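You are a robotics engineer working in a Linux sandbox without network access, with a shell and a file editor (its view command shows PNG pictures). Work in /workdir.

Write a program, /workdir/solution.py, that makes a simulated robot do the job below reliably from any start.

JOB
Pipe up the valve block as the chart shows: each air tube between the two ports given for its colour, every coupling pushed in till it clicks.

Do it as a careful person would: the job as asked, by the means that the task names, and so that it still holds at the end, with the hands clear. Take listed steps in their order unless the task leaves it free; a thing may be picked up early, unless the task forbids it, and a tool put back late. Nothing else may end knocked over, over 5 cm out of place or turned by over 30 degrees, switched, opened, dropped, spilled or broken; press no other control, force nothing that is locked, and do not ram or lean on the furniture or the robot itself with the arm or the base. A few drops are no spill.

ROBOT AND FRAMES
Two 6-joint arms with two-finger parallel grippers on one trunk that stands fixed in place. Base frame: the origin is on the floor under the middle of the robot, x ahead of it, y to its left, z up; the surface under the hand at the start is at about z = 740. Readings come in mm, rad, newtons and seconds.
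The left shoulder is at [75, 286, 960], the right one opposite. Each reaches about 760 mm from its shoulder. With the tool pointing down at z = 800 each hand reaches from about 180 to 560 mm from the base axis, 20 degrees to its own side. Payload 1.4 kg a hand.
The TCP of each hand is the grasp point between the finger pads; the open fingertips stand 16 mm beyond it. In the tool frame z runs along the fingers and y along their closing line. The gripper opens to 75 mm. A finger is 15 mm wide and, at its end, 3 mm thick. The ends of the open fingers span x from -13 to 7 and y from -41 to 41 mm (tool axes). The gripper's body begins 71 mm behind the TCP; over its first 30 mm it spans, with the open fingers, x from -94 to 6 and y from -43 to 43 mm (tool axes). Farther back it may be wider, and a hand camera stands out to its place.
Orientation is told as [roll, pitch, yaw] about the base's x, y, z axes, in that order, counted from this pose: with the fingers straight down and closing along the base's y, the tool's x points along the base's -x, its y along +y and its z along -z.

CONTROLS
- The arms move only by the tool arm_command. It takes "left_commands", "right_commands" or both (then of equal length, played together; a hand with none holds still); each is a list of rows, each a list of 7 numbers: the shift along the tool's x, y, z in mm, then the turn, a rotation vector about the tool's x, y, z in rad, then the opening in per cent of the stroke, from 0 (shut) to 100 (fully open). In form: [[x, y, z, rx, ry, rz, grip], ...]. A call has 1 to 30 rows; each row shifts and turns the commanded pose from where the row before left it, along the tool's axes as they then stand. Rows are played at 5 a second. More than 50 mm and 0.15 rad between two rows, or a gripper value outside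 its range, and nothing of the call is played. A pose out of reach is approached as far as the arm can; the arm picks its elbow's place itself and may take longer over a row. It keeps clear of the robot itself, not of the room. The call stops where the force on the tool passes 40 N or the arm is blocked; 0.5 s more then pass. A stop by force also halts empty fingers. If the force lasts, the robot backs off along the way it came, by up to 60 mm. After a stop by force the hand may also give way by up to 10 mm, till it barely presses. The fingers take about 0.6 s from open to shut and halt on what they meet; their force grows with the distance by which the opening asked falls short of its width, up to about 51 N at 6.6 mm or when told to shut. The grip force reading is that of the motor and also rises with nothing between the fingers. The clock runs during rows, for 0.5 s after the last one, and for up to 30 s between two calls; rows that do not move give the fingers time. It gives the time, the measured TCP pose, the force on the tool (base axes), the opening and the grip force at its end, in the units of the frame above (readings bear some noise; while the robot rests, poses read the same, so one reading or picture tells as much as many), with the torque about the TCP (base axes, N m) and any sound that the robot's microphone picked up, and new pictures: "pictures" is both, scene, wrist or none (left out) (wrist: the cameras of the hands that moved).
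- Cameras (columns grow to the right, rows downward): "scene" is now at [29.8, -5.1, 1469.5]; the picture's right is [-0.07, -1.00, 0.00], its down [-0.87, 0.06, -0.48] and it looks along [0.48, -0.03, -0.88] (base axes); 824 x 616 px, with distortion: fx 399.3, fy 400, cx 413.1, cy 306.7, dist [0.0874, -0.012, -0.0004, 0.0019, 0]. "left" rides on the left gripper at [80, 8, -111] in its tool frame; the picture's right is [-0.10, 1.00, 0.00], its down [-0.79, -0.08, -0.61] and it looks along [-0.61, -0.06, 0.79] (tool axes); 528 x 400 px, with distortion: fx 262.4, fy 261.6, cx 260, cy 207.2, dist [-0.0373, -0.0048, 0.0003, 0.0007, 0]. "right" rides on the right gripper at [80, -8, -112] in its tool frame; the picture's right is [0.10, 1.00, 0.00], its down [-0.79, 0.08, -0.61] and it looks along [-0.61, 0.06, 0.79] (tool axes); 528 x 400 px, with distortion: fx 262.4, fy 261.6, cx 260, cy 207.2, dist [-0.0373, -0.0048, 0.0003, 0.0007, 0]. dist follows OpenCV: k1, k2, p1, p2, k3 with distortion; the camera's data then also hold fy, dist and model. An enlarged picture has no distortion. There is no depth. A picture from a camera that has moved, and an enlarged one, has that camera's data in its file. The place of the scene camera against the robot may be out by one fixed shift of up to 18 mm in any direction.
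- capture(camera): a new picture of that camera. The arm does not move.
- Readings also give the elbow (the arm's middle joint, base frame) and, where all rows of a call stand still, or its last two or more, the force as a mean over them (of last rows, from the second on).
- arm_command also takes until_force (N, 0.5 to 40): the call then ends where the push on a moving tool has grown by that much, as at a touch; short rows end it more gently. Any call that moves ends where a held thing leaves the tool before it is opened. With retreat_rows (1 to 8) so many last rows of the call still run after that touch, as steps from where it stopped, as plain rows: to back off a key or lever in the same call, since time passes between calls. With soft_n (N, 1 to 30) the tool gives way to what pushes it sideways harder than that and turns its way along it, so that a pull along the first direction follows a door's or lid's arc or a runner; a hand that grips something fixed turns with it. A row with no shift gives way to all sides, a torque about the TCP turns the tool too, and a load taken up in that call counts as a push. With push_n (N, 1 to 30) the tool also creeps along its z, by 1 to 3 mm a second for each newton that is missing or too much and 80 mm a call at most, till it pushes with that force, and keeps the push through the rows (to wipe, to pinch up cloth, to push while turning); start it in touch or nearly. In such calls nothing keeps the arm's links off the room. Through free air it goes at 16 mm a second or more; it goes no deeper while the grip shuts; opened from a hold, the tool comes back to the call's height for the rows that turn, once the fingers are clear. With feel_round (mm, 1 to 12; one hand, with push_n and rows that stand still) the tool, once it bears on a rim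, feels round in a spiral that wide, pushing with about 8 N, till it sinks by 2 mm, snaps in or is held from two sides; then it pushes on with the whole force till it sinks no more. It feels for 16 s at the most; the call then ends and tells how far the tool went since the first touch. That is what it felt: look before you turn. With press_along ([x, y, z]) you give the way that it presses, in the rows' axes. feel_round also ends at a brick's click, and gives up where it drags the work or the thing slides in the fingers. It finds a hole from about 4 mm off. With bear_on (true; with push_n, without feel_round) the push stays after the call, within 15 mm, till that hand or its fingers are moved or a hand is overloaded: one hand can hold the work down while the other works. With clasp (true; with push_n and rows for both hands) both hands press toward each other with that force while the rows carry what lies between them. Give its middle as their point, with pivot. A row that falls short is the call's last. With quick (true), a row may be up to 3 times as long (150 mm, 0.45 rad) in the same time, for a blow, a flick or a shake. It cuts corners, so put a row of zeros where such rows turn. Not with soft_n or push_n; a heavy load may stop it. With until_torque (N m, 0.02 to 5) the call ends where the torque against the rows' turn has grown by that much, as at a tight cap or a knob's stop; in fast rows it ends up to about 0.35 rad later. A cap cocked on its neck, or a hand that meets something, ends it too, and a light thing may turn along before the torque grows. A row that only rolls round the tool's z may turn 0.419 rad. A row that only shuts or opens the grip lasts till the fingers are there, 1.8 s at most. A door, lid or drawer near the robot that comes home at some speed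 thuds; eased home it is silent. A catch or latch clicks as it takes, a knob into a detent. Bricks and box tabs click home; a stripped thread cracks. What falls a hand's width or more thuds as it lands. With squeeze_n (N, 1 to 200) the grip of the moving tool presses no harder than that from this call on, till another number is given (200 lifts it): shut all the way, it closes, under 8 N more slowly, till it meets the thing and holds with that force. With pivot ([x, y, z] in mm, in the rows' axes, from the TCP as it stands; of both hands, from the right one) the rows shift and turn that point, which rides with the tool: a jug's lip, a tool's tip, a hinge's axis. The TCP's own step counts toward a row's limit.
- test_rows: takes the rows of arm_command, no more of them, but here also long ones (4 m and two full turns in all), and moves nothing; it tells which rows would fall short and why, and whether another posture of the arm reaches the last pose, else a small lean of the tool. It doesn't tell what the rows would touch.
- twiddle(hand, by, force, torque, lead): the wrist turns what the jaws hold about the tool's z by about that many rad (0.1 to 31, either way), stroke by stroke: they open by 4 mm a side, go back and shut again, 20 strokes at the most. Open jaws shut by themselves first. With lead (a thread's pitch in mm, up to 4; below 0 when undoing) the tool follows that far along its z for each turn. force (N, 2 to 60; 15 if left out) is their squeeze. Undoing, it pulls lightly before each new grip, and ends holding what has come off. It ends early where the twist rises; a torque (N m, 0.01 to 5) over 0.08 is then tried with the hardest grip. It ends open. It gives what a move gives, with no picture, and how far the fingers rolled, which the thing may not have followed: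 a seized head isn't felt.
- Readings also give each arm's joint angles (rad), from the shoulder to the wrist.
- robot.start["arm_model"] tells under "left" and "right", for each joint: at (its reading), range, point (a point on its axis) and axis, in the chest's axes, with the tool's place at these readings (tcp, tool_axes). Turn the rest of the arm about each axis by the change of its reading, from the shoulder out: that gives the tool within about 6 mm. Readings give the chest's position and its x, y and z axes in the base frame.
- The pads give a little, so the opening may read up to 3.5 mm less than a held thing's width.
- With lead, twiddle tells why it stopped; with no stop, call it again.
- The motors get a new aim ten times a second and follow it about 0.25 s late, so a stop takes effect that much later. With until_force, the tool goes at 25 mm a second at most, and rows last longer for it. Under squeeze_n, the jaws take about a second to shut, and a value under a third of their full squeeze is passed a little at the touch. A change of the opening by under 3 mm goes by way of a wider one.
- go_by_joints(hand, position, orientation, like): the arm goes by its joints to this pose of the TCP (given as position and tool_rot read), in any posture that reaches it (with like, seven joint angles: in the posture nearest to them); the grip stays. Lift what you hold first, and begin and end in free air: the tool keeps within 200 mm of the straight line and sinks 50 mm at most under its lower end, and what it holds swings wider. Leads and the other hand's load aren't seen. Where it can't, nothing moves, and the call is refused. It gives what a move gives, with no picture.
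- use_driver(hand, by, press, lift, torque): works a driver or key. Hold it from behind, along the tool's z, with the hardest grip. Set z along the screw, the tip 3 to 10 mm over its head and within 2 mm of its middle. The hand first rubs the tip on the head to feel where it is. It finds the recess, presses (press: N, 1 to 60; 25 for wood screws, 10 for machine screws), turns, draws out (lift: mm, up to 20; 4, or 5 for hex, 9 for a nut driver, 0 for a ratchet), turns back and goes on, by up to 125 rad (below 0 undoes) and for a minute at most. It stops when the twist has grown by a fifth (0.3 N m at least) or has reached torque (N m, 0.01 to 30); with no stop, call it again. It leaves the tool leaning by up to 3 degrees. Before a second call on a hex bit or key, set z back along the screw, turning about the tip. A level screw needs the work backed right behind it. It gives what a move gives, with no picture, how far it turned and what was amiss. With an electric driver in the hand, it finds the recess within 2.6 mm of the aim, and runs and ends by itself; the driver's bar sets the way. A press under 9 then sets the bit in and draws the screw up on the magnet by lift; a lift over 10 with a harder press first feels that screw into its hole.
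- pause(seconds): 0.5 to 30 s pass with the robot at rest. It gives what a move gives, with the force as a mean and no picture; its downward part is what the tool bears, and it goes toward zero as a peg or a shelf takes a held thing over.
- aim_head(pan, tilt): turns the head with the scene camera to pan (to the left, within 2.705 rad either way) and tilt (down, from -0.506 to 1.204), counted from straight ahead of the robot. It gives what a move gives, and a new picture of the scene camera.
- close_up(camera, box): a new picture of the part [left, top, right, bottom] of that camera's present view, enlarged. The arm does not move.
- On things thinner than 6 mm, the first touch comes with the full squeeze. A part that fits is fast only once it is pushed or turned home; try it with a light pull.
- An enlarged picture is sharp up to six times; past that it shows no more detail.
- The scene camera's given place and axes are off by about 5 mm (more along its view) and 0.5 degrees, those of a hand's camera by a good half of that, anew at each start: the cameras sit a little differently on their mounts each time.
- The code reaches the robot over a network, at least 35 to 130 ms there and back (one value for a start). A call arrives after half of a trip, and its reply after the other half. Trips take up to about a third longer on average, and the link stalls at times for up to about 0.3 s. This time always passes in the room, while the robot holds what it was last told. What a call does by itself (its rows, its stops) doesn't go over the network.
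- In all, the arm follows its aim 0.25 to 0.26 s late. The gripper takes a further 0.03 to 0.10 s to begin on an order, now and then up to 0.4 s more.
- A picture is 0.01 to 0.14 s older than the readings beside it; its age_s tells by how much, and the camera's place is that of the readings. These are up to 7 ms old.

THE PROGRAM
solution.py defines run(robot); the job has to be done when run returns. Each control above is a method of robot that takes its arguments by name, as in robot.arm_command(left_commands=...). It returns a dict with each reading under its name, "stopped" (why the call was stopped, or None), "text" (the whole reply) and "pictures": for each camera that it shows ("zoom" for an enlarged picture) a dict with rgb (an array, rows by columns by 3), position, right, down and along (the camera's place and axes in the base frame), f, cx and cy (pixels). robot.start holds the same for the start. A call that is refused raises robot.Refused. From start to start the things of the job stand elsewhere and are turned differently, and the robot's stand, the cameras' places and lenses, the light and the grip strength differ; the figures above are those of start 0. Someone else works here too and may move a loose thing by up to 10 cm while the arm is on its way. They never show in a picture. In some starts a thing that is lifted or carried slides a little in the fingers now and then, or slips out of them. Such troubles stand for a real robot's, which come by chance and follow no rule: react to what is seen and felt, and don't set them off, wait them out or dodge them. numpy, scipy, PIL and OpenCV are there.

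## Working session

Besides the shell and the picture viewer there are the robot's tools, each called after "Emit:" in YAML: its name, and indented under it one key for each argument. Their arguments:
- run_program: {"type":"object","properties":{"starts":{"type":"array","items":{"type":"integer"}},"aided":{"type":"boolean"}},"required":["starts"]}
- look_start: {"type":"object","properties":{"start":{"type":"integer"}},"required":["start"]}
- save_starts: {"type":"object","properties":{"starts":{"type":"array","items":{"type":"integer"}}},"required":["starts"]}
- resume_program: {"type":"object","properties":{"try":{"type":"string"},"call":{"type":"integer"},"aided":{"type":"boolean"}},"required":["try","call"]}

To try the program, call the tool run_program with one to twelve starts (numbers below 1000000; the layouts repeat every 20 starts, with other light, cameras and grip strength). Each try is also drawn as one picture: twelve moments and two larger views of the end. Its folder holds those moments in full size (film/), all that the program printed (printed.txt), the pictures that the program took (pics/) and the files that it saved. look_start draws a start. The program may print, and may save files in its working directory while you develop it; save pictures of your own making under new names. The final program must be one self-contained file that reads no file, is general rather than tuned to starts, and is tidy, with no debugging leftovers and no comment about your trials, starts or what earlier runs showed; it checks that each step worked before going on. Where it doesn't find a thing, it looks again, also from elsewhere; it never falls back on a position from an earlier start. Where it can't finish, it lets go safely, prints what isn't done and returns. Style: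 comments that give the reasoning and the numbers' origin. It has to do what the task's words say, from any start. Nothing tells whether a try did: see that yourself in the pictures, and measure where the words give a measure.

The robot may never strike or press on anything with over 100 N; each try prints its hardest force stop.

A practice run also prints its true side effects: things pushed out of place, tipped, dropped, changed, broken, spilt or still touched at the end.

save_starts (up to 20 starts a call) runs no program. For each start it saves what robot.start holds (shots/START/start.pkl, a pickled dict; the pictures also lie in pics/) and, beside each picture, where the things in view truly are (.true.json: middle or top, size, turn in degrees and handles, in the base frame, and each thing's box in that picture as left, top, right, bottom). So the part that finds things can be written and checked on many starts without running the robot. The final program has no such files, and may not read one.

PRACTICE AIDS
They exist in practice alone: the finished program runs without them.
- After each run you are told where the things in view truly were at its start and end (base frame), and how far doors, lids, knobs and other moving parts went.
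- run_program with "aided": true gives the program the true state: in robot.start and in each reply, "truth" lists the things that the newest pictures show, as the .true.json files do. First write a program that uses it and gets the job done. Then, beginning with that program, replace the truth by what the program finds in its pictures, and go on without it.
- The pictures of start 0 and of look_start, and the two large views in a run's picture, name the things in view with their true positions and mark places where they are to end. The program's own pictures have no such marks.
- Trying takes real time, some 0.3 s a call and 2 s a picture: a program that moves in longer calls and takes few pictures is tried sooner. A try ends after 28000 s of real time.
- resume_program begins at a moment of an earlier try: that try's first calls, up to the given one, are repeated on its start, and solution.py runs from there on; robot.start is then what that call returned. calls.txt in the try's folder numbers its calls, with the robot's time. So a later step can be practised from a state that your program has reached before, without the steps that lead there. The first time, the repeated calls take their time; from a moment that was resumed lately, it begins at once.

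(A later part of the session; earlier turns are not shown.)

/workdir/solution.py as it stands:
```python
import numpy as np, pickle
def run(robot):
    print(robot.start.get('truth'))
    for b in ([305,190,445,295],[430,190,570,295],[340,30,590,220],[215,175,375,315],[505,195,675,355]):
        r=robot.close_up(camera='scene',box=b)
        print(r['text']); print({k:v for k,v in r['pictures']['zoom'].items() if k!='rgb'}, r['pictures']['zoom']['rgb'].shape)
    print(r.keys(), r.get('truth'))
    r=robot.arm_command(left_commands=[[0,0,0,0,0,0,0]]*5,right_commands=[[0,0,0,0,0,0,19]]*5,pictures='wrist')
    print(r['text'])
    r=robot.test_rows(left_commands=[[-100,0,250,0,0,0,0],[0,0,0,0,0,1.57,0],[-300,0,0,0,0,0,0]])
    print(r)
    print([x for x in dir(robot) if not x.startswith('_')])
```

```bash
cd /workdir; ls -R runs/004_start1; cut -c1-700 runs/004_start1/printed.txt; cat runs/004_start1/calls.txt
```

```text
runs/004_start1:
calls.txt
film
film.png
pics
printed.txt
solution.py

runs/004_start1/film:
00_0s.png
01_0s.png
02_0s.png
03_0s.png
04_0s.png
05_0s.png
06_3s.png
07_3s.png
08_3s.png
09_3s.png
10_3s.png
11_3s.png

runs/004_start1/pics:
000_left.json
000_left.png
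000_right.json
000_right.png
000_scene.json
000_scene.png
001_zoom.json
001_zoom.png
002_zoom.json
002_zoom.png
003_zoom.json
003_zoom.png
004_zoom.json
004_zoom.png
005_zoom.json
005_zoom.png
006_left.json
006_left.png
006_right.json
006_right.png
[{'name': 'blue air tube', 'centre': [449.0, 384.0, 743.0], 'corners': [[435.0, 311.0, 747.0], [484.0, 318.0, 747.0], [455.0, 442.0, 742.0], [423.0, 434.0, 742.0]], 'top_z': 747.0}, {'name': 'blue coupling', 'centre': [438.0, 290.0, 747.0], 'size': [14.0, 14.0, 44.0], 'yaw': -172.0, 'tilt': 90, 'foot_top_z': [740.0, 754.0]}, {'name': 'blue coupling', 'centre': [487.0, 298.0, 747.0], 'size': [14.0, 14.0, 44.0], 'yaw': -172.0, 'tilt': 90, 'foot_top_z': [740.0, 754.0]}, {'name': 'black air tube', 'centre': [625.0, 369.0, 743.0], 'corners': [[619.0, 295.0, 747.0], [667.0, 309.0, 747.0], [626.0, 425.0, 742.0], [596.0, 417.0, 742.0]], 'top_z': 747.0}, {'name': 'black coupling', 'centre': [625.0, 2
5.91 times; it has an f, cx and cy of its own
{'position': array([  24.4,    3.6, 1465. ]), 'right': array([ 0.0496, -0.9988,  0.    ]), 'down': array([-0.9023, -0.0448, -0.4288]), 'along': array([ 0.4283,  0.0213, -0.9034]), 'f': 2212.7, 'cx': 635.2, 'cy': 681.6, 'age_s': 0.109} (613, 824, 3)
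5.89 times; it has an f, cx and cy of its own
{'position': array([  24.4,    3.5, 1465. ]), 'right': array([ 0.0496, -0.9988,  0.    ]), 'down': array([-0.9023, -0.0448, -0.4288]), 'along': array([ 0.4283,  0.0213, -0.9034]), 'f': 2207.7, 'cx': -91.9, 'cy': 680.6, 'age_s': 0.109} (613, 824, 3)
3.36 times; it has an f, cx and cy of its own
{'position': array([  24.4,    3.5, 1465. ]), 'right': array([ 0.0496, -0.9988,  0.    ]), 'down': array([-0.9023, -0.0448, -0.4288]), 'along': array([ 0.4283,  0.0213, -0.9034]), 'f': 1258.8, 'cx': 243.9, 'cy': 893.2, 'age_s': 0.099} (613, 824, 3)
4.43 times; it has an f, cx and cy of its own
{'position': array([  24.4,    3.5, 1465. ]), 'right': array([ 0.0496, -0.9988,  0.    ]), 'down': array([-0.9023, -0.0448, -0.4288]), 'along': array([ 0.4283,  0.0213, -0.9034]), 'f': 1660.7, 'cx': 926.3, 'cy': 576.3, 'age_s': 0.099} (613, 824, 3)
3.88 times; it has an f, cx and cy of its own
{'position': array([  24.4,    3.5, 1465. ]), 'right': array([ 0.0496, -0.9988,  0.    ]), 'down': array([-0.9023, -0.0448, -0.4288]), 'along': array([ 0.4283,  0.0213, -0.9034]), 'f': 1455.3, 'cx': -252.7, 'cy': 427.1, 'age_s': 0.108} (613, 824, 3)
dict_keys(['stopped', 'text', '3.88 times; it has an f, cx and cy of its own', 'truth', 'pictures']) [{'name': 'blue air tube', 'centre': [449.0, 384.0, 743.0], 'corners': [[435.0, 311.0, 747.0], [484.0, 318.0, 747.0], [455.0, 442.0, 742.0], [423.0, 434.0, 742.0]], 'top_z': 747.0}, {'name': 'blue coupling', 'centre': [438.0, 290.0, 747.0], 'size': [14.0, 14.0, 44.0], 'yaw': -172.0, 'tilt': 90, 'foot_top_z': [740.0, 754.0]}, {'name': 'blue coupling', 'centre': [487.0, 298.0, 747.0], 'size': [14.0, 14.0, 44.0], 'yaw': -172.0, 'tilt': 90, 'foot_top_z': [740.0, 754.0]}, {'name': 'black air tube', 'centre': [625.0, 369.0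, 743.0], 'corners': [[619.0, 295.0, 747.0], [667.0, 309.0, 747.0], [626.0, 4
clock: 2.5
left_position: [279.5, 437.1, 1003.8]
left_tool_rot: [0.014, 0.002, 0.0]
left_ft_force: [0.6, 0.4, -0.2]
left_mean force: [-0.3, 0.14, -0.13]
left_moment: [-0.01, -0.01, 0.0]
left_finger_gap: 0.0
left_gripper_force: 46.3
left_joint angles: [-0.473, 0.093, 0.0, 1.635, 1.41, 1.583, -0.473]
left_elbow: [99.1, 320.0, 1223.1]
right_position: [239.1, -485.7, 1032.3]
right_tool_rot: [-0.014, 0.002, -0.002]
right_ft_force: [0.3, 1.1, -0.3]
right_mean force: [-0.15, -0.05, 0.04]
right_moment: [-0.01, 0.0, 0.0]
right_finger_gap: 14.7
right_gripper_force: 0.0
right_joint angles: [-0.688, 0.08, 0.0, 1.534, 1.52, 1.583, -0.686]
right_elbow: [92.0, -326.0, 1223.0]
left joints allow a turn about the tool's z of: [1.571, -2.618]
right joints allow a turn about the tool's z of: [2.967, -1.396]
chest position: [-0.0, 0.1, 959.8]
chest axes: [[1.0, 0.0, 0.0], [0.0, 1.0, 0.0], [0.0, 0.0, 1.0]]
head pan, tilt: [0.049, 1.127]
{'stopped': None, 'text': 'every row is in reach', 'every row is in reach': '', 'truth': [{'name': 'blue air tube', 'centre': [449.0, 384.0, 743.0], 'corners': [[435.0, 311.0, 747.0], [484.0, 318.0, 747.0], [455.0, 442.0, 742.0], [423.0, 434.0, 742.0]], 'top_z': 747.0}, {'name': 'blue coupling', 'centre': [438.0, 290.0, 747.0], 'size': [14.0, 14.0, 44.0], 'yaw': -172.0, 'tilt': 90, 'foot_top_z': [740.0, 754.0]}, {'name': 'blue coupling', 'centre': [487.0, 298.0, 747.0], 'size': [14.0, 14.0, 44.0], 'yaw': -172.0, 'tilt': 90, 'foot_top_z': [740.0, 754.0]}, {'name': 'black air tube', 'centre': [625.0, 369.0, 743.0], 'corners': [[619.0, 295.0, 747.0], [667.0, 309.0, 747.0], [626.0, 425.0, 742.0]
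['Refused', 'start']
1 0.1 s close_up
2 0.2 s close_up
3 0.3 s close_up
4 0.4 s close_up
5 0.5 s close_up
6 2.5 s arm_command
7 2.6 s test_rows
```

```bash
cd /workdir; mkdir -p dev; cat > dev/mont.py <<'EOF'
#!/usr/bin/env python3
"""mont.py out cols width files..."""
import sys,cv2,numpy as np,os
def mont(ims,cols,w,labels=None):
    out=[]
    h=int(max(i.shape[0]*w/i.shape[1] for i in ims))+1
    for k,i in enumerate(ims):
        if i.ndim==2: i=cv2.cvtColor(i,cv2.COLOR_GRAY2BGR)
        i=cv2.resize(i,(w,int(i.shape[0]*w/i.shape[1])),interpolation=cv2.INTER_AREA)
        c=np.zeros((h,w,3),np.uint8); c[:i.shape[0]]=i
        if labels: cv2.putText(c,labels[k],(3,14),0,0.45,(0,255,255),1)
        out.append(c)
    while len(out)%cols: out.append(np.zeros_like(out[0]))
    return np.vstack([np.hstack(out[j:j+cols]) for j in range(0,len(out),cols)])
if __name__=='__main__':
    fs=sys.argv[4:]
    cv2.imwrite(sys.argv[1],mont([cv2.imread(f) for f in fs],int(sys.argv[2]),int(sys.argv[3]),[os.path.basename(f) for f in fs]))
EOF
chmod +x dev/mont.py; P=runs/004_start1/pics; dev/mont.py /tmp/a.png 2 824 $P/001_zoom.png $P/002_zoom.png $P/003_zoom.png $P/004_zoom.png; dev/mont.py /tmp/b.png 2 528 $P/006_left.png $P/006_right.png
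```

```text
(no output)
```

View /tmp/a.png

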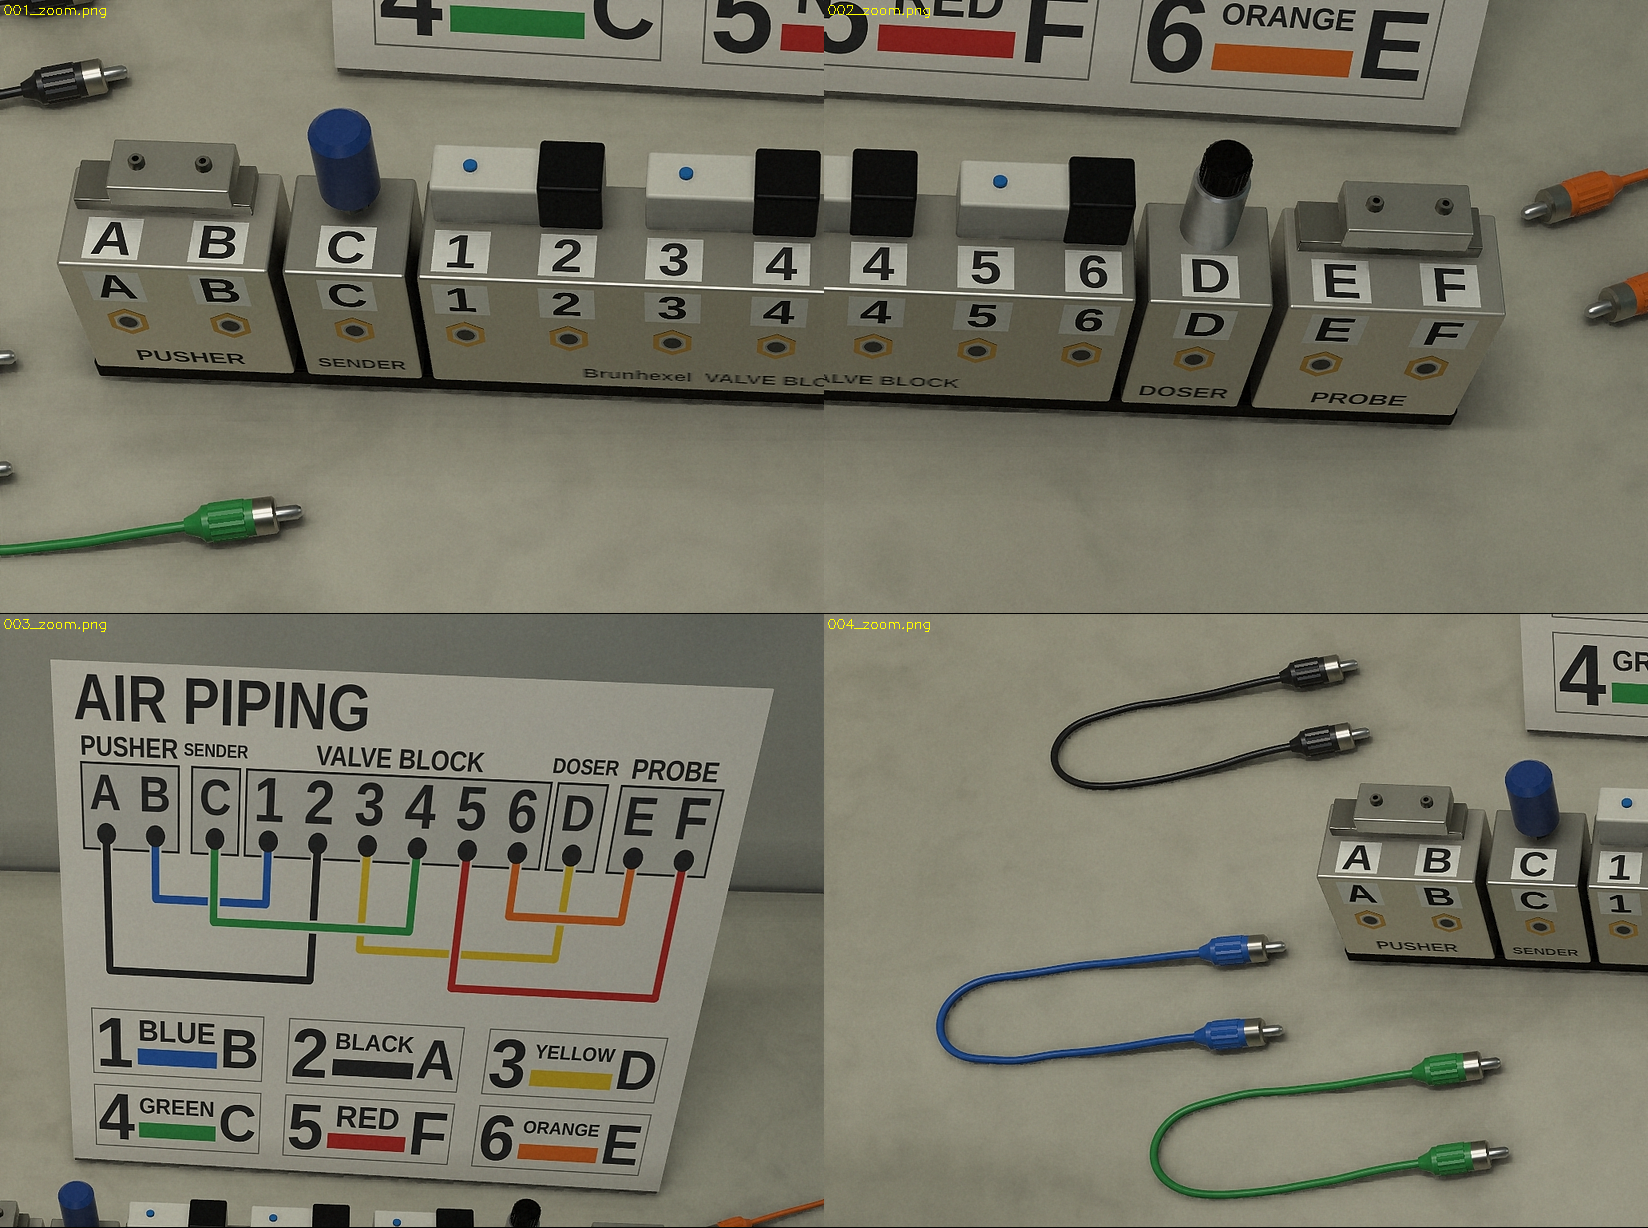

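View /tmp/b.png

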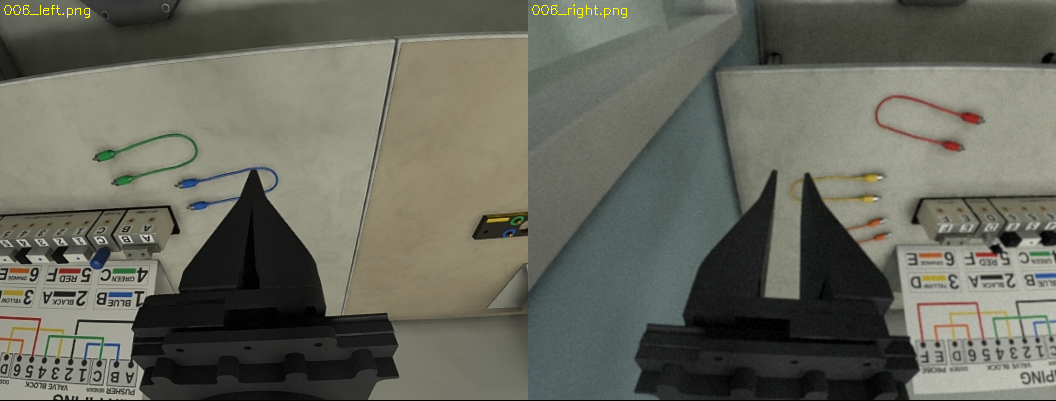

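View /workdir/runs/004_start1/film.png

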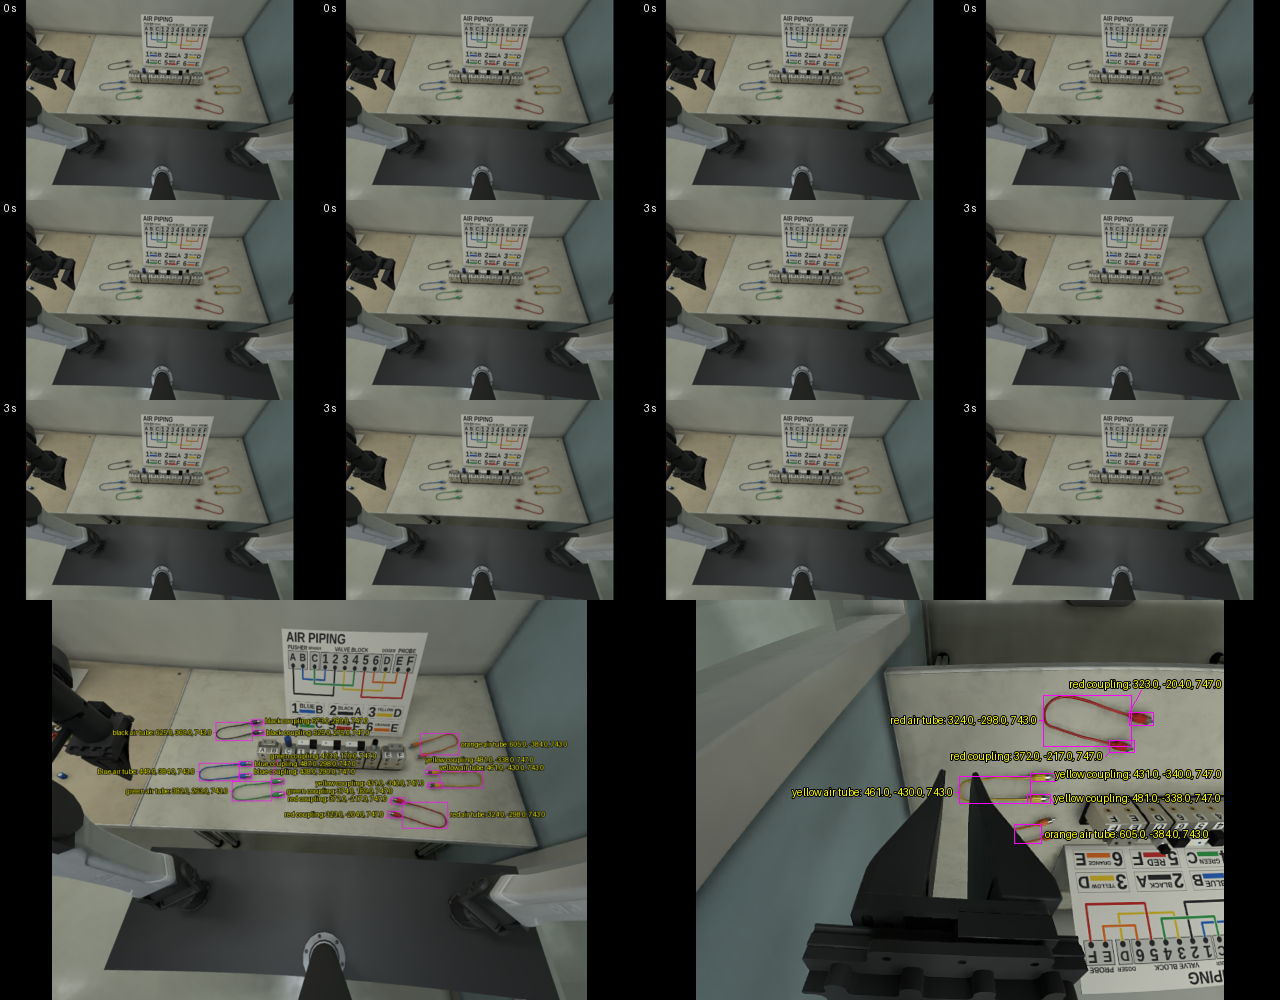

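```bash
cd /workdir; cat > dev/util.py <<'EOF'
import json,cv2,numpy as np,pickle,glob,os,sys
sys.path.insert(0,'/workdir'); sys.path.insert(0,'/workdir/dev')
from mont import mont
np.set_printoptions(precision=2,suppress=True,linewidth=170)
def load(p):
    p=p.replace('.png','')
    d=json.load(open(p+'.json')); d={k:(np.array(v,float) if isinstance(v,list) else v) for k,v in d.items()}
    d['rgb']=cv2.imread(p+'.png')[:,:,::-1].copy(); return d
def ray(d,u,v): return d['along']+d['right']*(u-d['cx'])/d['f']+d['down']*(v-d['cy'])/d['f']
def hit(d,u,v,z):
    r=ray(d,u,v); return d['position']+r*(z-d['position'][2])/r[2]
def hitp(d,u,v,p,n):
    r=ray(d,u,v); return d['position']+r*((p-d['position'])@n)/(r@n)
EOF
python3 -c "
from dev.util import *
P='runs/004_start1/pics/'
a=load(P+'001_zoom');b=load(P+'002_zoom');c=load(P+'004_zoom');ch=load(P+'003_zoom')
p0=hit(a,101,375,740);p1=hit(b,1450-824,425,740);print(p0,p1,np.linalg.norm(p1-p0))
t=(p1-p0)/np.linalg.norm(p1-p0);n=np.cross(t,[0,0,1]);print(n)
for d,u,v in [(a,128,322),(a,230,325),(a,354,330),(a,465,335),(a,568,339),(a,671,343),(a,775,347),(b,873-824,347),(b,977-824,351),(b,1081-824,355),(b,1194-824,359),(b,1322-824,364),(b,1427-824,369),(a,58,262),(a,420,277),(a,600,285),(b,1504-824,315)]:
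    q=hitp(d,u,v,p0,n);print(q,(q-(p0+p1)/2)@t)
for u,v in [(1502,1063),(1479,1065),(1464,1066),(1411,1073),(1509,1152),(1285,946),(1358,665)]: print(hit(c,u-824,v,747))
for u,v in [(302,512),(274,514),(252,516),(243,517),(207,522),(200,523),(184,525)]: print(hit(a,u,v,747))
print(hit(ch,75,1160-614,740),hit(ch,657,1192-614,740))
"

```

```text
[489.43 234.37 740.  ] [ 490.52 -249.82  740.  ] 484.1866515100653
[-1. -0.  0.]
[489.47 216.12 777.  ] -223.84301073076176
[489.56 177.78 777.69] -185.50107085870462
[489.66 131.44 777.64] -139.16642915440679
[489.76  90.08 777.25] -97.79877808911571
[489.84  51.72 777.31] -59.44509167081644
[489.93  13.45 777.37] -21.168970844638597
[490.01 -25.12 777.45] 17.39885733830904
[490.01 -25.75 777.33] 18.031723942203307
[490.1  -64.33 777.41] 56.61005031268797
[ 490.19 -102.83  777.5 ] 95.10750656307559
[ 490.28 -144.53  777.82] 136.80258559925323
[ 490.39 -191.69  777.87] 183.96640340135036
[ 490.47 -230.46  777.33] 222.73416629147158
[489.43 233.82 813.13] -241.5464268969748
[489.72 103.73 812.64] -111.45673747744573
[489.87  39.32 812.07] -47.044026885573594
[ 490.51 -247.55  812.99] 239.8238729983976
[133.56 113.4  747.  ]
[132.26 122.95 747.  ]
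[131.55 129.19 747.  ]
[127.61 151.02 747.  ]
[ 98.31 106.48 747.  ]
[177.89 212.8  747.  ]
[309.95 201.04 747.  ]
[428.54 148.05 747.  ]
[427.17 158.37 747.  ]
[425.91 166.45 747.  ]
[425.32 169.75 747.  ]
[422.53 182.85 747.  ]
[421.98 185.4  747.  ]
[420.83 191.22 747.  ]
[643.56 158.33 740.  ] [ 635.08 -265.41  740.  ]
```

```bash
cd /workdir; cat > dev/base0.py <<'EOF'
import numpy as np, pickle, time
from scipy.spatial.transform import Rotation as Rot
np.set_printoptions(precision=2,suppress=True,linewidth=170)
DOWN=np.diag([-1.,1,-1])
def tool(yaw,lean): return Rot.from_euler('ZY',[yaw,-lean]).as_matrix()@DOWN
class Arm:
    def __init__(s,robot,side):
        s.robot=robot;s.side=side;s.take(robot.start);s.cp=s.p.copy();s.cR=s.R.copy();s.grip=s.gap/.75
        s.grip=min(100,s.grip)
    def take(s,r):
        s.r=r;s.p=np.array(r[s.side+'_position']);s.R=Rot.from_euler('xyz',r[s.side+'_tool_rot']).as_matrix()@DOWN
        s.gap=r[s.side+'_finger_gap'];s.F=np.array(r[s.side+'_ft_force']);s.q=np.array(r[s.side+'_joint angles'])
    def move(s,p=None,R=None,grip=None,step=30,hold=0,n=None,say=True,**kw):
        p=s.cp if p is None else np.array(p,float);R=s.cR if R is None else R
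        if grip is not None:s.grip=grip
        w=Rot.from_matrix(s.cR.T@R).as_rotvec()
        n=n or int(max(1,np.ceil(np.linalg.norm(p-s.cp)/step),np.ceil(np.linalg.norm(w)/.12)))
        rows=[];d=(p-s.cp)/n;Rc=s.cR
        for i in range(n):
            rows.append([*map(float,Rc.T@d),*map(float,w/n),s.grip]);Rc=Rc@Rot.from_rotvec(w/n).as_matrix()
        rows+=[[0,0,0,0,0,0,s.grip]]*hold
        r=s.robot.arm_command(**{s.side+'_commands':rows},**kw);s.take(r);s.cp=p.copy();s.cR=R.copy()
        if say: print(r['clock'],'cmd',s.cp,'at',s.p,'err',s.p-s.cp,np.degrees(Rot.from_matrix(s.R@s.cR.T).as_rotvec()),'F',s.F,'gap',s.gap,r['stopped'],[k for k in r if 'sound' in k or 'hear' in k])
        return r
EOF
cat dev/base0.py - > solution.py <<'EOF'
def run(robot):
    t0=time.time()
    a=Arm(robot,'left')
    R=tool(np.radians(-79),np.radians(25))
    a.move([374,172,900],R,grip=50)
    a.move([374,172,800],R)
    a.move(); a.move(hold=3,pictures='both')
    print(a.r['text'])
    robot.close_up(camera='left',box=[170,70,346,203])
    for ax in range(3):
        for d in [2]*5+[-2]*10+[2]*5:
            a.move(a.cp+np.eye(3)[ax]*d)
    print(time.time()-t0)
    a.move([374,172,775],R,pictures='both')
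    robot.close_up(camera='left',box=[170,90,346,223])
    print(time.time()-t0)
EOF
```

```text
(no output)
```

Emit:
run_program:
  starts: [1]

```text
start 1: the program ran to its end; ended at 55 s after 67 calls; force stops 0; side effects: none; picture: runs/005_start1/film.png
truly, at the start (base frame, mm): blue air tube middle [449.0, 384.0, 743.0]; blue coupling middle [438.0, 290.0, 747.0], turned -172.0 degrees; blue coupling middle [487.0, 298.0, 747.0], turned -172.0 degrees; black air tube middle [625.0, 369.0, 743.0]; black coupling middle [625.0, 275.0, 747.0], turned -164.0 degrees; black coupling middle [673.0, 289.0, 747.0], turned -164.0 degrees; yellow air tube middle [461.0, -430.0, 743.0]; yellow coupling middle [431.0, -340.0, 747.0], turned 3.0 degrees; yellow coupling middle [481.0, -338.0, 747.0], turned 3.0 degrees; green air tube middle [382.0, 263.0, 743.0]; green coupling middle [374.0, 169.0, 747.0], turned -169.0 degrees; green coupling middle [423.0, 179.0, 747.0], turned -169.0 degrees; red air tube middle [324.0, -298.0, 743.0]; red coupling middle [323.0, -204.0, 747.0], turned -14.0 degrees; red coupling middle [372.0, -217.0, 747.0], turned -14.0 degrees; orange air tube middle [605.0, -384.0, 743.0]
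truly, at the end (base frame, mm): blue air tube middle [449.0, 384.0, 743.0]; blue coupling middle [438.0, 290.0, 747.0], turned -172.0 degrees; black air tube middle [625.0, 369.0, 743.0]; black coupling middle [673.0, 289.0, 747.0], turned -164.0 degrees; yellow air tube middle [461.0, -430.0, 743.0]; yellow coupling middle [431.0, -340.0, 747.0], turned 3.0 degrees; yellow coupling middle [481.0, -338.0, 747.0], turned 3.0 degrees; green air tube middle [382.0, 263.0, 743.0]; green coupling middle [374.0, 169.0, 747.0], turned -169.0 degrees; green coupling middle [423.0, 179.0, 747.0], turned -169.0 degrees; red air tube middle [324.0, -298.0, 743.0]; red coupling middle [323.0, -204.0, 747.0], turned -14.0 degrees; red coupling middle [372.0, -217.0, 747.0], turned -14.0 degrees; orange air tube middle [605.0, -384.0, 743.0]; orange coupling middle [545.0, -311.0, 747.0], turned 23.0 degrees; orange coupling middle [591.0, -291.0, 747.0], turned 24.0 degrees
2. 804.] at [372.7 171.3 801.9] err [-1.3 -0.7 -2.1] [0.15 0.24 0.01] F [-1.  -0.9 -0.4] gap 37.9 None []
40.8 cmd [374. 172. 806.] at [372.  171.9 803.1] err [-2.  -0.1 -2.9] [0.23 0.42 0.05] F [ 0.4 -0.7 -1.2] gap 37.9 None []
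41.6 cmd [374. 172. 808.] at [371.8 172.7 804.2] err [-2.2  0.7 -3.8] [0.21 0.52 0.06] F [-0.3  0.  -0.9] gap 37.9 None []
42.4 cmd [374. 172. 810.] at [372.5 172.4 807.5] err [-1.5  0.4 -2.5] [0.19 0.3  0.1 ] F [-0.1 -0.3 -0.5] gap 37.9 None []
43.2 cmd [374. 172. 808.] at [372.8 172.6 807.3] err [-1.2  0.6 -0.7] [0.19 0.3  0.1 ] F [ 0.3 -0.1 -0.3] gap 37.9 None []
44.0 cmd [374. 172. 806.] at [374.2 171.3 807.2] err [ 0.2 -0.7  1.2] [ 0.15 -0.08 -0.08] F [-1.   0.7  0.5] gap 37.9 None []
44.8 cmd [374. 172. 804.] at [374.7 171.5 805.6] err [ 0.7 -0.5  1.6] [ 0.05 -0.15 -0.05] F [1.6 0.1 0.2] gap 37.9 None []
45.5 cmd [374. 172. 802.] at [374.7 172.1 803.2] err [0.7 0.1 1.2] [ 0.05 -0.15  0.06] F [-0.9 -0.1  0.4] gap 37.9 None []
46.3 cmd [374. 172. 800.] at [375.5 171.8 801.6] err [ 1.5 -0.2  1.6] [ 0.05 -0.15  0.06] F [-0.5 -0.7 -0.4] gap 37.9 None []
47.1 cmd [374. 172. 798.] at [375.8 171.7 800.1] err [ 1.8 -0.3  2.1] [ 0.07 -0.25  0.11] F [0.8 0.2 0.8] gap 37.9 None []
47.9 cmd [374. 172. 796.] at [374.8 171.4 797.4] err [ 0.8 -0.6  1.4] [ 0.05 -0.15  0.06] F [ 1.  -0.3  0.2] gap 37.9 None []
48.7 cmd [374. 172. 794.] at [374.7 171.5 795.4] err [ 0.7 -0.5  1.4] [ 0.05 -0.15  0.06] F [-0.4  0.4  1.2] gap 37.9 None []
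49.5 cmd [374. 172. 792.] at [374.7 171.5 793.4] err [ 0.7 -0.5  1.4] [ 0.05 -0.15 -0.05] F [-1.3  1.2  0.7] gap 37.9 None []
50.3 cmd [374. 172. 790.] at [374.7 171.6 791.4] err [ 0.7 -0.4  1.4] [ 0.05 -0.15 -0.05] F [-0.9 -0.7  0.8] gap 37.9 None []
51.1 cmd [374. 172. 792.] at [374.  171.9 791.6] err [ 0.  -0.1 -0.4] [ 0.07  0.01 -0.01] F [-0.2  0.6 -1.1] gap 37.9 None []
51.9 cmd [374. 172. 794.] at [372.8 172.5 791.5] err [-1.2  0.5 -2.5] [0.25 0.31 0.04] F [ 0.7  0.5 -0.9] gap 37.9 None []
52.7 cmd [374. 172. 796.] at [372.5 172.7 793.6] err [-1.5  0.7 -2.4] [0.16 0.19 0.15] F [-0.4 -0.2  0.2] gap 37.9 None []
53.5 cmd [374. 172. 798.] at [372.7 172.3 795.4] err [-1.3  0.3 -2.6] [0.24 0.36 0.07] F [ 1.   0.1 -1.2] gap 37.9 None []
54.3 cmd [374. 172. 800.] at [372.4 172.3 798. ] err [-1.6  0.3 -2. ] [0.24 0.36 0.07] F [-0.2 -0.6 -1.1] gap 37.9 None []
34.55591440200806
55.1 cmd [374. 172. 775.] at [374.6 172.  777. ] err [0.6 0.  2. ] [ 0.05 -0.15  0.06] F [ 0.7 -0.5  0.9] gap 37.9 None []
37.11285424232483
```

```bash
cd /workdir; R=$(ls -d runs/* | tail -1); head -60 $R/printed.txt; ls $R/pics
```

```text
3.0 cmd [374. 172. 900.] at [373.3 173.5 899.9] err [-0.7  1.5 -0.1] [0.3  0.06 0.5 ] F [ 2.  -0.2  0.4] gap 37.9 None []
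4.4 cmd [374. 172. 800.] at [374.1 173.1 801.2] err [0.1 1.1 1.2] [ 0.23 -0.17  0.31] F [-0.8 -0.8  0.9] gap 37.9 None []
5.2 cmd [374. 172. 800.] at [374.1 173.2 801.2] err [0.1 1.2 1.2] [ 0.23 -0.17  0.31] F [-0.5  0.3 -0.2] gap 37.9 None []
6.6 cmd [374. 172. 800.] at [374.1 173.2 801.2] err [0.1 1.2 1.2] [ 0.23 -0.17  0.31] F [ 0.3 -0.7  0.9] gap 37.9 None []
clock: 6.6
left_position: [374.1, 173.2, 801.2]
left_tool_rot: [0.004, -0.433, -1.375]
left_ft_force: [0.3, -0.7, 0.9]
left_mean force: [0.15, 0.15, 0.39]
left_moment: [0.04, 0.0, 0.01]
left_finger_gap: 37.9
left_gripper_force: 0.1
left_joint angles: [0.307, 0.367, 0.0, 2.152, 0.401, 1.196, -1.025]
left_elbow: [169.0, 265.1, 1207.1]
right_position: [238.9, -485.7, 1032.3]
right_tool_rot: [-0.014, 0.002, -0.002]
right_ft_force: [-0.2, -0.3, 0.4]
right_mean force: [0.1, 0.15, 0.06]
right_moment: [-0.01, -0.05, -0.01]
right_finger_gap: 75.0
right_gripper_force: 0.1
right_joint angles: [-0.688, 0.08, 0.0, 1.534, 1.52, 1.583, -0.686]
right_elbow: [92.0, -326.0, 1223.0]
left joints allow a turn about the tool's z of: [0.873, -3.316]
chest position: [-0.0, 0.1, 959.8]
chest axes: [[1.0, 0.0, 0.0], [0.0, 1.0, 0.0], [0.0, 0.0, 1.0]]
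head pan, tilt: [0.049, 1.127]
7.5 cmd [376. 172. 800.] at [375.1 173.2 800.4] err [-0.9  1.2  0.4] [0.31 0.01 0.13] F [-0.6  0.4 -0.1] gap 37.9 None []
8.3 cmd [378. 172. 800.] at [377.6 173.3 801. ] err [-0.4  1.3  1. ] [ 0.24 -0.22  0.34] F [-0.5  0.4  1.8] gap 37.9 None []
9.1 cmd [380. 172. 800.] at [379.6 172.4 800.3] err [-0.4  0.4  0.3] [ 0.33 -0.09  0.18] F [-1.7  0.4 -0.2] gap 37.9 None []
9.9 cmd [382. 172. 800.] at [381.4 172.9 800.6] err [-0.6  0.9  0.6] [ 0.24 -0.22  0.11] F [-0.5 -0.5  0.4] gap 37.9 None []
10.7 cmd [384. 172. 800.] at [384.2 172.4 800.8] err [0.2 0.4 0.8] [ 0.24 -0.22  0.11] F [-0.9 -1.1  0.2] gap 37.9 None []
11.4 cmd [382. 172. 800.] at [383.8 172.1 800.5] err [1.8 0.1 0.5] [ 0.24 -0.22 -0.  ] F [ 1.2 -0.3 -0.2] gap 37.9 None []
12.2 cmd [380. 172. 800.] at [381.3 173.3 799.1] err [ 1.3  1.3 -0.9] [0.41 0.08 0.1 ] F [ 0.8  0.9 -1.3] gap 37.9 None []
13.0 cmd [378. 172. 800.] at [378.2 173.5 798.4] err [ 0.2  1.5 -1.6] [0.44 0.24 0.03] F [ 1.7 -1.2 -0.6] gap 37.9 None []
13.8 cmd [376. 172. 800.] at [377.1 173.1 798.7] err [ 1.1  1.1 -1.3] [0.41 0.08 0.1 ] F [-0.4  0.2  0.6] gap 37.9 None []
14.6 cmd [374. 172. 800.] at [375.1 173.8 798.3] err [ 1.1  1.8 -1.7] [0.39 0.18 0.17] F [ 1.3 -1.2 -0.7] gap 37.9 None []
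15.4 cmd [372. 172. 800.] at [372.6 173.7 798.5] err [ 0.6  1.7 -1.5] [0.28 0.16 0.17] F [ 2.  -0.6 -1.9] gap 37.9 None []
16.2 cmd [370. 172. 800.] at [370.6 173.5 798.2] err [ 0.6  1.5 -1.8] [0.38 0.23 0.15] F [ 0.8 -0.4  0.6] gap 37.9 None []
17.0 cmd [368. 172. 800.] at [368.5 173.4 799. ] err [ 0.5  1.4 -1. ] [0.27 0.21 0.15] F [-0.1  0.5 -0.1] gap 37.9 None []
17.8 cmd [366. 172. 800.] at [366.2 173.1 798.8] err [ 0.2  1.1 -1.2] [0.25 0.31 0.1 ] F [ 1.9 -0.4 -1.2] gap 37.9 None []
18.6 cmd [364. 172. 800.] at [363.9 173.4 799.5] err [-0.1  1.4 -0.5] [0.25 0.31 0.16] F [ 1.7 -0.9 -0.5] gap 37.9 None []
19.4 cmd [366. 172. 800.] at [364.2 173.1 799.4] err [-1.8  1.1 -0.6] [0.27 0.21 0.15] F [-0.9  1.1  0.8] gap 37.9 None []
20.2 cmd [368. 172. 800.] at [367.6 172.1 800.9] err [-0.4  0.1  0.9] [ 0.16 -0.13  0.18] F [-1.8  0.7  0.4] gap 37.9 None []
20.9 cmd [370. 172. 800.] at [369.1 171.6 800.6] err [-0.9 -0.4  0.6] [ 0.15 -0.08  0.15] F [-3.2  0.7 -0.2] gap 37.9 None []
21.7 cmd [372. 172. 800.] at [372.3 172.1 801.1] err [0.3 0.1 1.1] [ 0.09 -0.09  0.27] F [-1.8  0.4  1.1] gap 37.9 None []
22.5 cmd [374. 172. 800.] at [373.6 172.3 800.5] err [-0.4  0.3  0.5] [ 0.2  -0.01  0.13] F [-0.6 -0.4  0.2] gap 37.9 None []
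23.3 cmd [374. 174. 800.] at [373.7 174.5 800.3] err [-0.3  0.5  0.3] [ 0.32 -0.04  0.15] F [-0.4 -0.8 -0.4] gap 37.9 None []
24.1 cmd [374. 176. 800.] at [374.5 176.2 800.3] err [0.5 0.2 0.3] [ 0.23 -0.17  0.2 ] F [ 0.5 -1.   0.1] gap 37.9 None []
24.9 cmd [374. 178. 800.] at [374.9 178.3 800.1] err [0.9 0.3 0.1] [ 0.35 -0.2   0.22] F [ 0.9 -0.4 -0.8] gap 37.9 None []
25.7 cmd [374. 180. 800.] at [375.  180.4 799.9] err [ 1.   0.4 -0.1] [ 0.23 -0.17  0.31] F [-0.3 -0.1  0.2] gap 37.9 None []
26.5 cmd [374. 182. 800.] at [375.3 182.6 799.9] err [ 1.3  0.6 -0.1] [ 0.33 -0.09  0.18] F [ 0.2 -1.   0.5] gap 37.9 None []
27.3 cmd [374. 180. 800.] at [374.6 181.2 799.7] err [ 0.6  1.2 -0.3] [ 0.33 -0.09  0.06] F [-0.6 -0.5 -0.2] gap 37.9 None []
28.1 cmd [374. 178. 800.] at [374.2 179.8 799.7] err [ 0.2  1.8 -0.3] [0.3  0.06 0.1 ] F [0.1 0.6 0.2] gap 37.9 None []
28.9 cmd [374. 176. 800.] at [373.3 177.7 799.5] err [-0.7  1.7 -0.5] [0.17 0.14 0.17] F [-0.5  0.4  0.4] gap 37.9 None []
29.7 cmd [374. 174. 800.] at [373.6 175.5 800. ] err [-0.4  1.5  0. ] [0.13 0.03 0.1 ] F [-1.2  0.9 -0.1] gap 37.9 None []
30.5 cmd [374. 172. 800.] at [372.6 173.8 800.2] err [-1.4  1.8  0.2] [0.11 0.13 0.06] F [-0.4  0.2  0.3] gap 37.9 None []
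31.3 cmd [374. 170. 800.] at [372.5 171.8 800.7] err [-1.5  1.8  0.7] [0.05 0.17 0.03] F [-0.5  0.4  0.1] gap 37.9 None []
32.1 cmd [374. 168. 800.] at [372.8 169.2 801. ] err [-1.2  1.2  1. ] [-0.11  0.08  0.06] F [-0.7  0.7 -0.2] gap 37.9 None []
32.9 cmd [374. 166. 800.] at [372.5 167.7 800.4] err [-1.5  1.7  0.4] [-0.13  0.19  0.01] F [-1.1  0.1 -0.3] gap 37.9 None []
000_left.json
000_left.png
000_right.json
000_right.png
000_scene.json
000_scene.png
005_left.json
005_left.png
005_scene.json
005_scene.png
006_zoom.json
006_zoom.png
075_left.json
075_left.png
075_scene.json
075_scene.png
076_zoom.json
076_zoom.png
```

```bash
cd /workdir; P=runs/005_start1/pics; dev/mont.py /tmp/a.png 3 560 $P/005_left.png $P/006_zoom.png $P/005_scene.png $P/075_left.png $P/076_zoom.png $P/075_scene.png; cat $P/076_zoom.json $P/075_left.json; tail -3 runs/005_start1/calls.txt
```

```text
{"position": [359.3, 290.8, 844.6], "right": [0.9935, 0.1047, 0.043], "down": [0.0102, -0.4611, 0.8873], "along": [0.1127, -0.8812, -0.4591], "f": 775.4, "cx": 270.2, "cy": 352.0, "age_s": 0.087}{"position": [359.3, 290.9, 844.5], "right": [0.9935, 0.105, 0.043], "down": [0.0104, -0.4611, 0.8873], "along": [0.113, -0.8811, -0.4591], "f": 262.4, "cx": 260.0, "cy": 207.2, "fy": 261.6, "dist": [-0.0373, -0.0048, 0.0003, 0.0007, 0], "model": "radial", "age_s": 0.11}65 54.3 s arm_command
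66 55.1 s arm_command
67 55.2 s close_up
```

View /tmp/a.png

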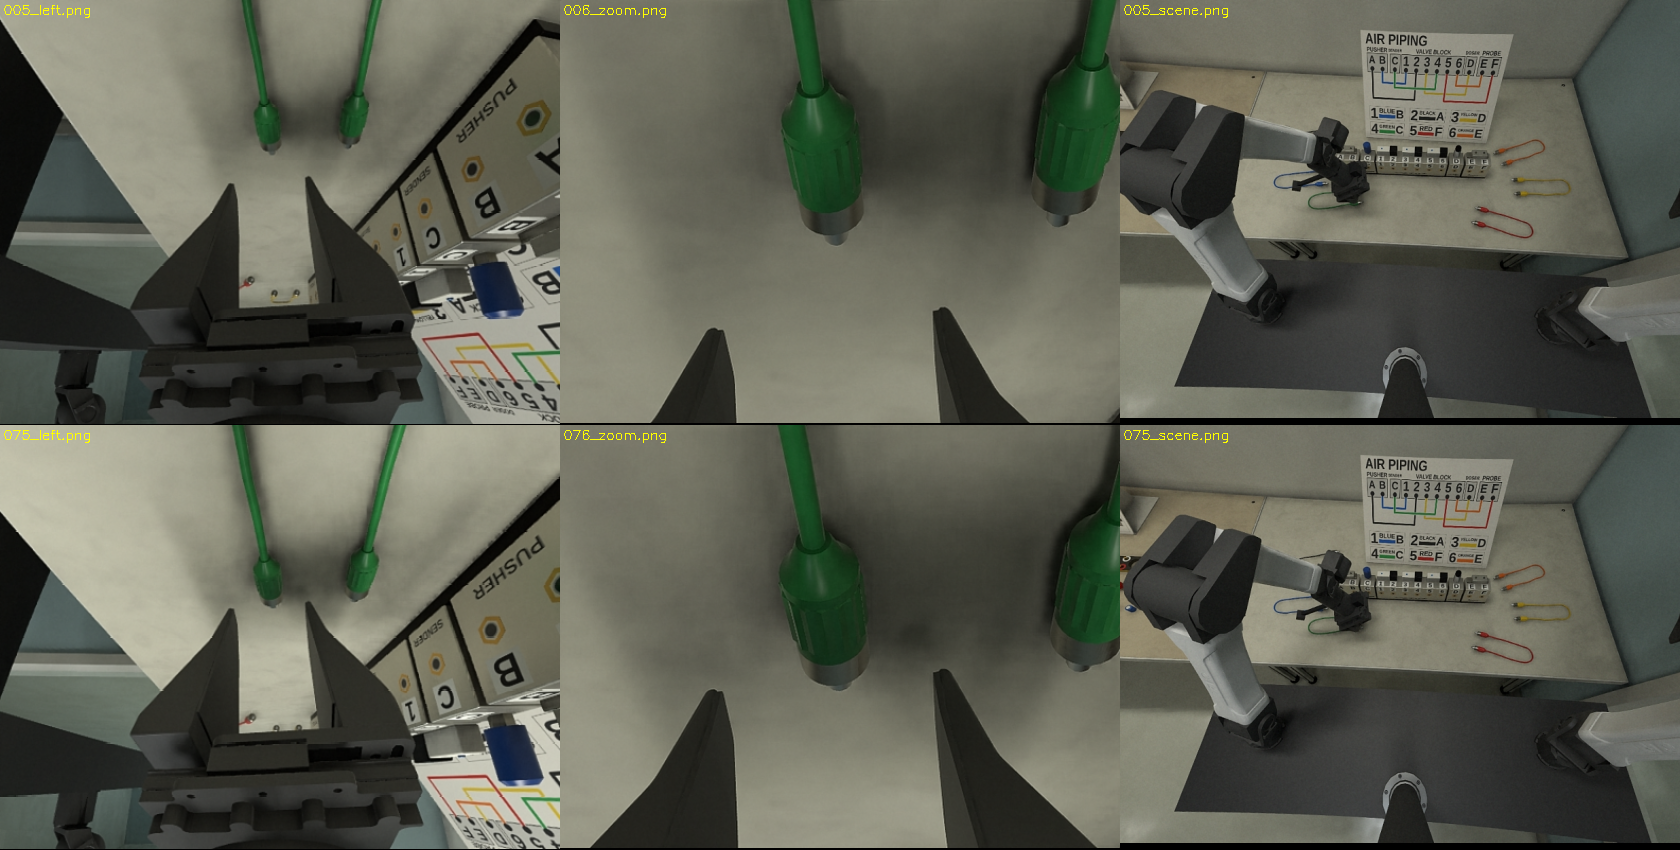

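```bash
cd /workdir; python3 -c "
from dev.util import *
P='runs/005_start1/pics/'
a=load(P+'006_zoom');b=load(P+'076_zoom')
k=528/560
for d,u,v in [(a,824-560,160),(a,1073-560,140),(b,826-560,620-425),(b,1095-560,605-425)]:
    q=hit(d,u*k,v*k,747);print(q,(q-d['position'])@d['along'])
from scipy.spatial.transform import Rotation as Rot
from base0 import tool
R=tool(np.radians(-79),np.radians(25));p=np.array([374.6,172,777])
for u,v,y in [(720-560,690-425,-19),(937-560,670-425,19)]:
    print(R.T@(hitp(b,u*k,v*k,p+R[:,1]*y,R[:,1])-p))
    r=R.T@ray(b,u*k,v*k);c=R.T@(b['position']-p); print(c,[c+r*(z-c[2])/r[2] for z in (0,8,12,16)])
cv2.imwrite('/tmp/a.png',cv2.resize(b['rgb'][::-1,::-1,::-1],None,fx=2.5,fy=2.5,interpolation=cv2.INTER_CUBIC)*1.5)
"

```

```text
[372.07 175.34 747.  ] 159.97881473642175
[419.71 183.63 747.  ] 158.20597334603178
[372.11 173.57 747.  ] 149.55398623864332
[420.48 180.31 747.  ] 149.06795111567072
[ 14.5  -19.     4.13]
[  79.77    7.65 -111.78] [array([ 16.82, -18.05,   0.  ]), array([ 12.32, -19.89,   8.  ]), array([ 10.07, -20.81,  12.  ]), array([  7.81, -21.73,  16.  ])]
[-8.31 19.   45.15]
[  79.77    7.65 -111.78] [array([17.03, 15.73,  0.  ]), array([12.54, 16.31,  8.  ]), array([10.29, 16.6 , 12.  ]), array([ 8.05, 16.89, 16.  ])][ WARN:0@0.347] global loadsave.cpp:1063 imwrite_ Unsupported depth image for selected encoder is fallbacked to CV_8U.
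```

View /tmp/a.png

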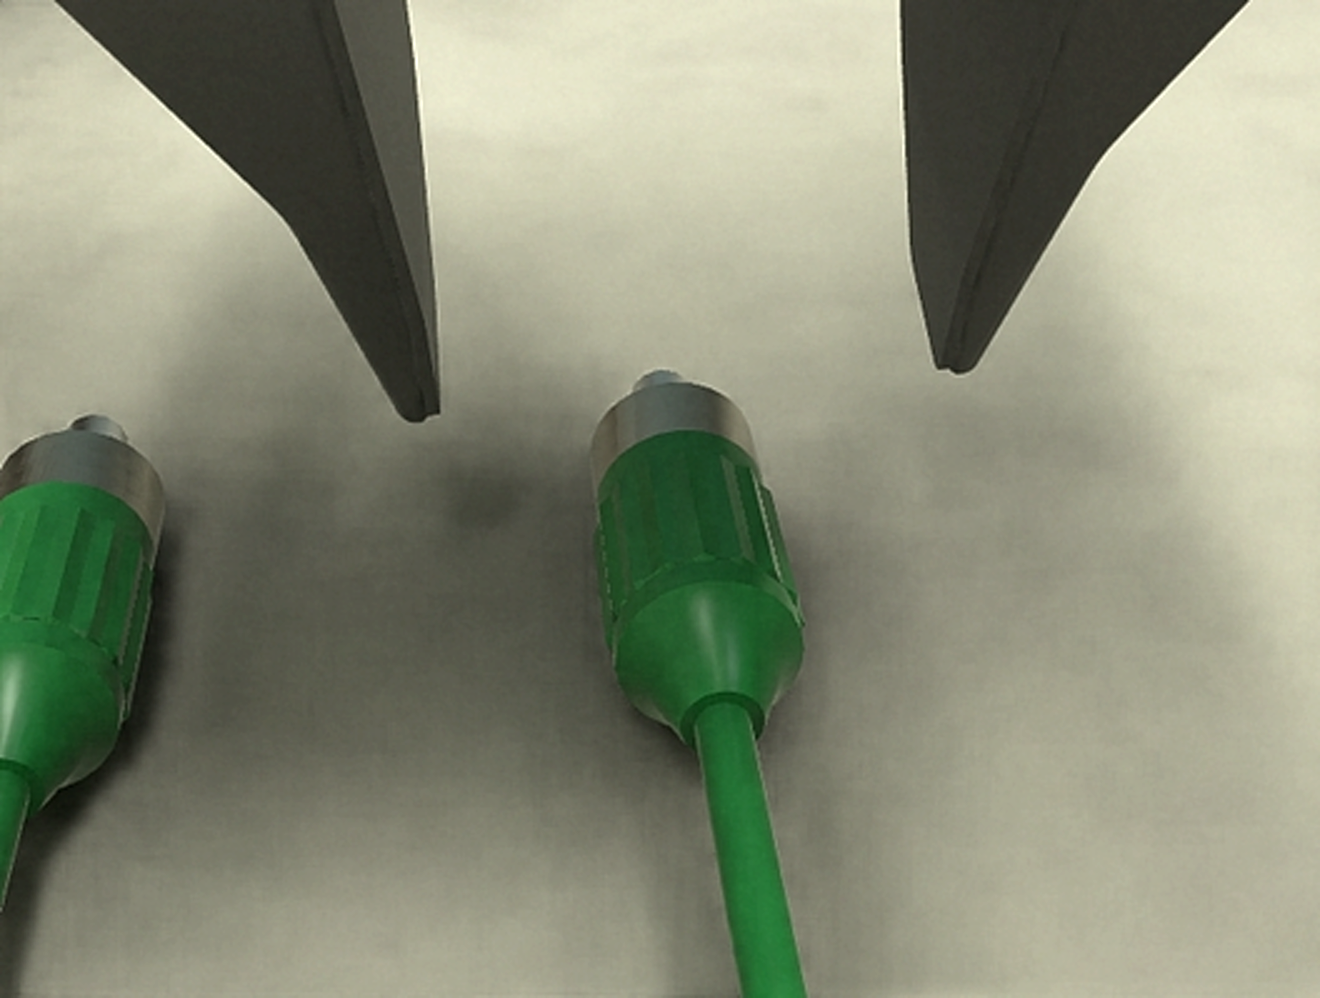

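```bash
cd /workdir; cat dev/base0.py - > solution.py <<'EOF'
def run(robot):
    t0=time.time()
    a=Arm(robot,'left');b=Arm(robot,'right')
    R=tool(np.radians(-79),np.radians(25))
    a.move([374,172,900],R,grip=50)
    Rb=tool(np.radians(90),np.radians(35))
    b.move([380,-100,900],Rb);b.move([380,20,790],Rb)
    a.move([372.5,174.5,775],R,pictures='both',hold=1)
    robot.capture(camera='right')
    robot.close_up(camera='right',box=[210,170,342,270])
    for z in (766,762,760,758,756,754,752,750): a.move([372.5,174.5,z],R)
    robot.close_up(camera='left',box=[170,90,346,223])
    a.move([372.5,174.5,759],R)
    a.move(grip=0,hold=3)
    robot.close_up(camera='left',box=[170,90,346,223])
    robot.close_up(camera='right',box=[210,170,342,270])
    a.move([372.5,174.5,800],R,hold=1)
    robot.close_up(camera='left',box=[170,90,346,223])
    b.move([440,-20,790],Rb)
    R=tool(0,np.radians(25))
    a.move([435,139,790],R,hold=1,pictures='both')
    robot.close_up(camera='left',box=[170,110,346,243])
    robot.capture(camera='right')
    robot.close_up(camera='right',box=[210,190,342,290])
    print(time.time()-t0)
EOF
```

```text
(no output)
```

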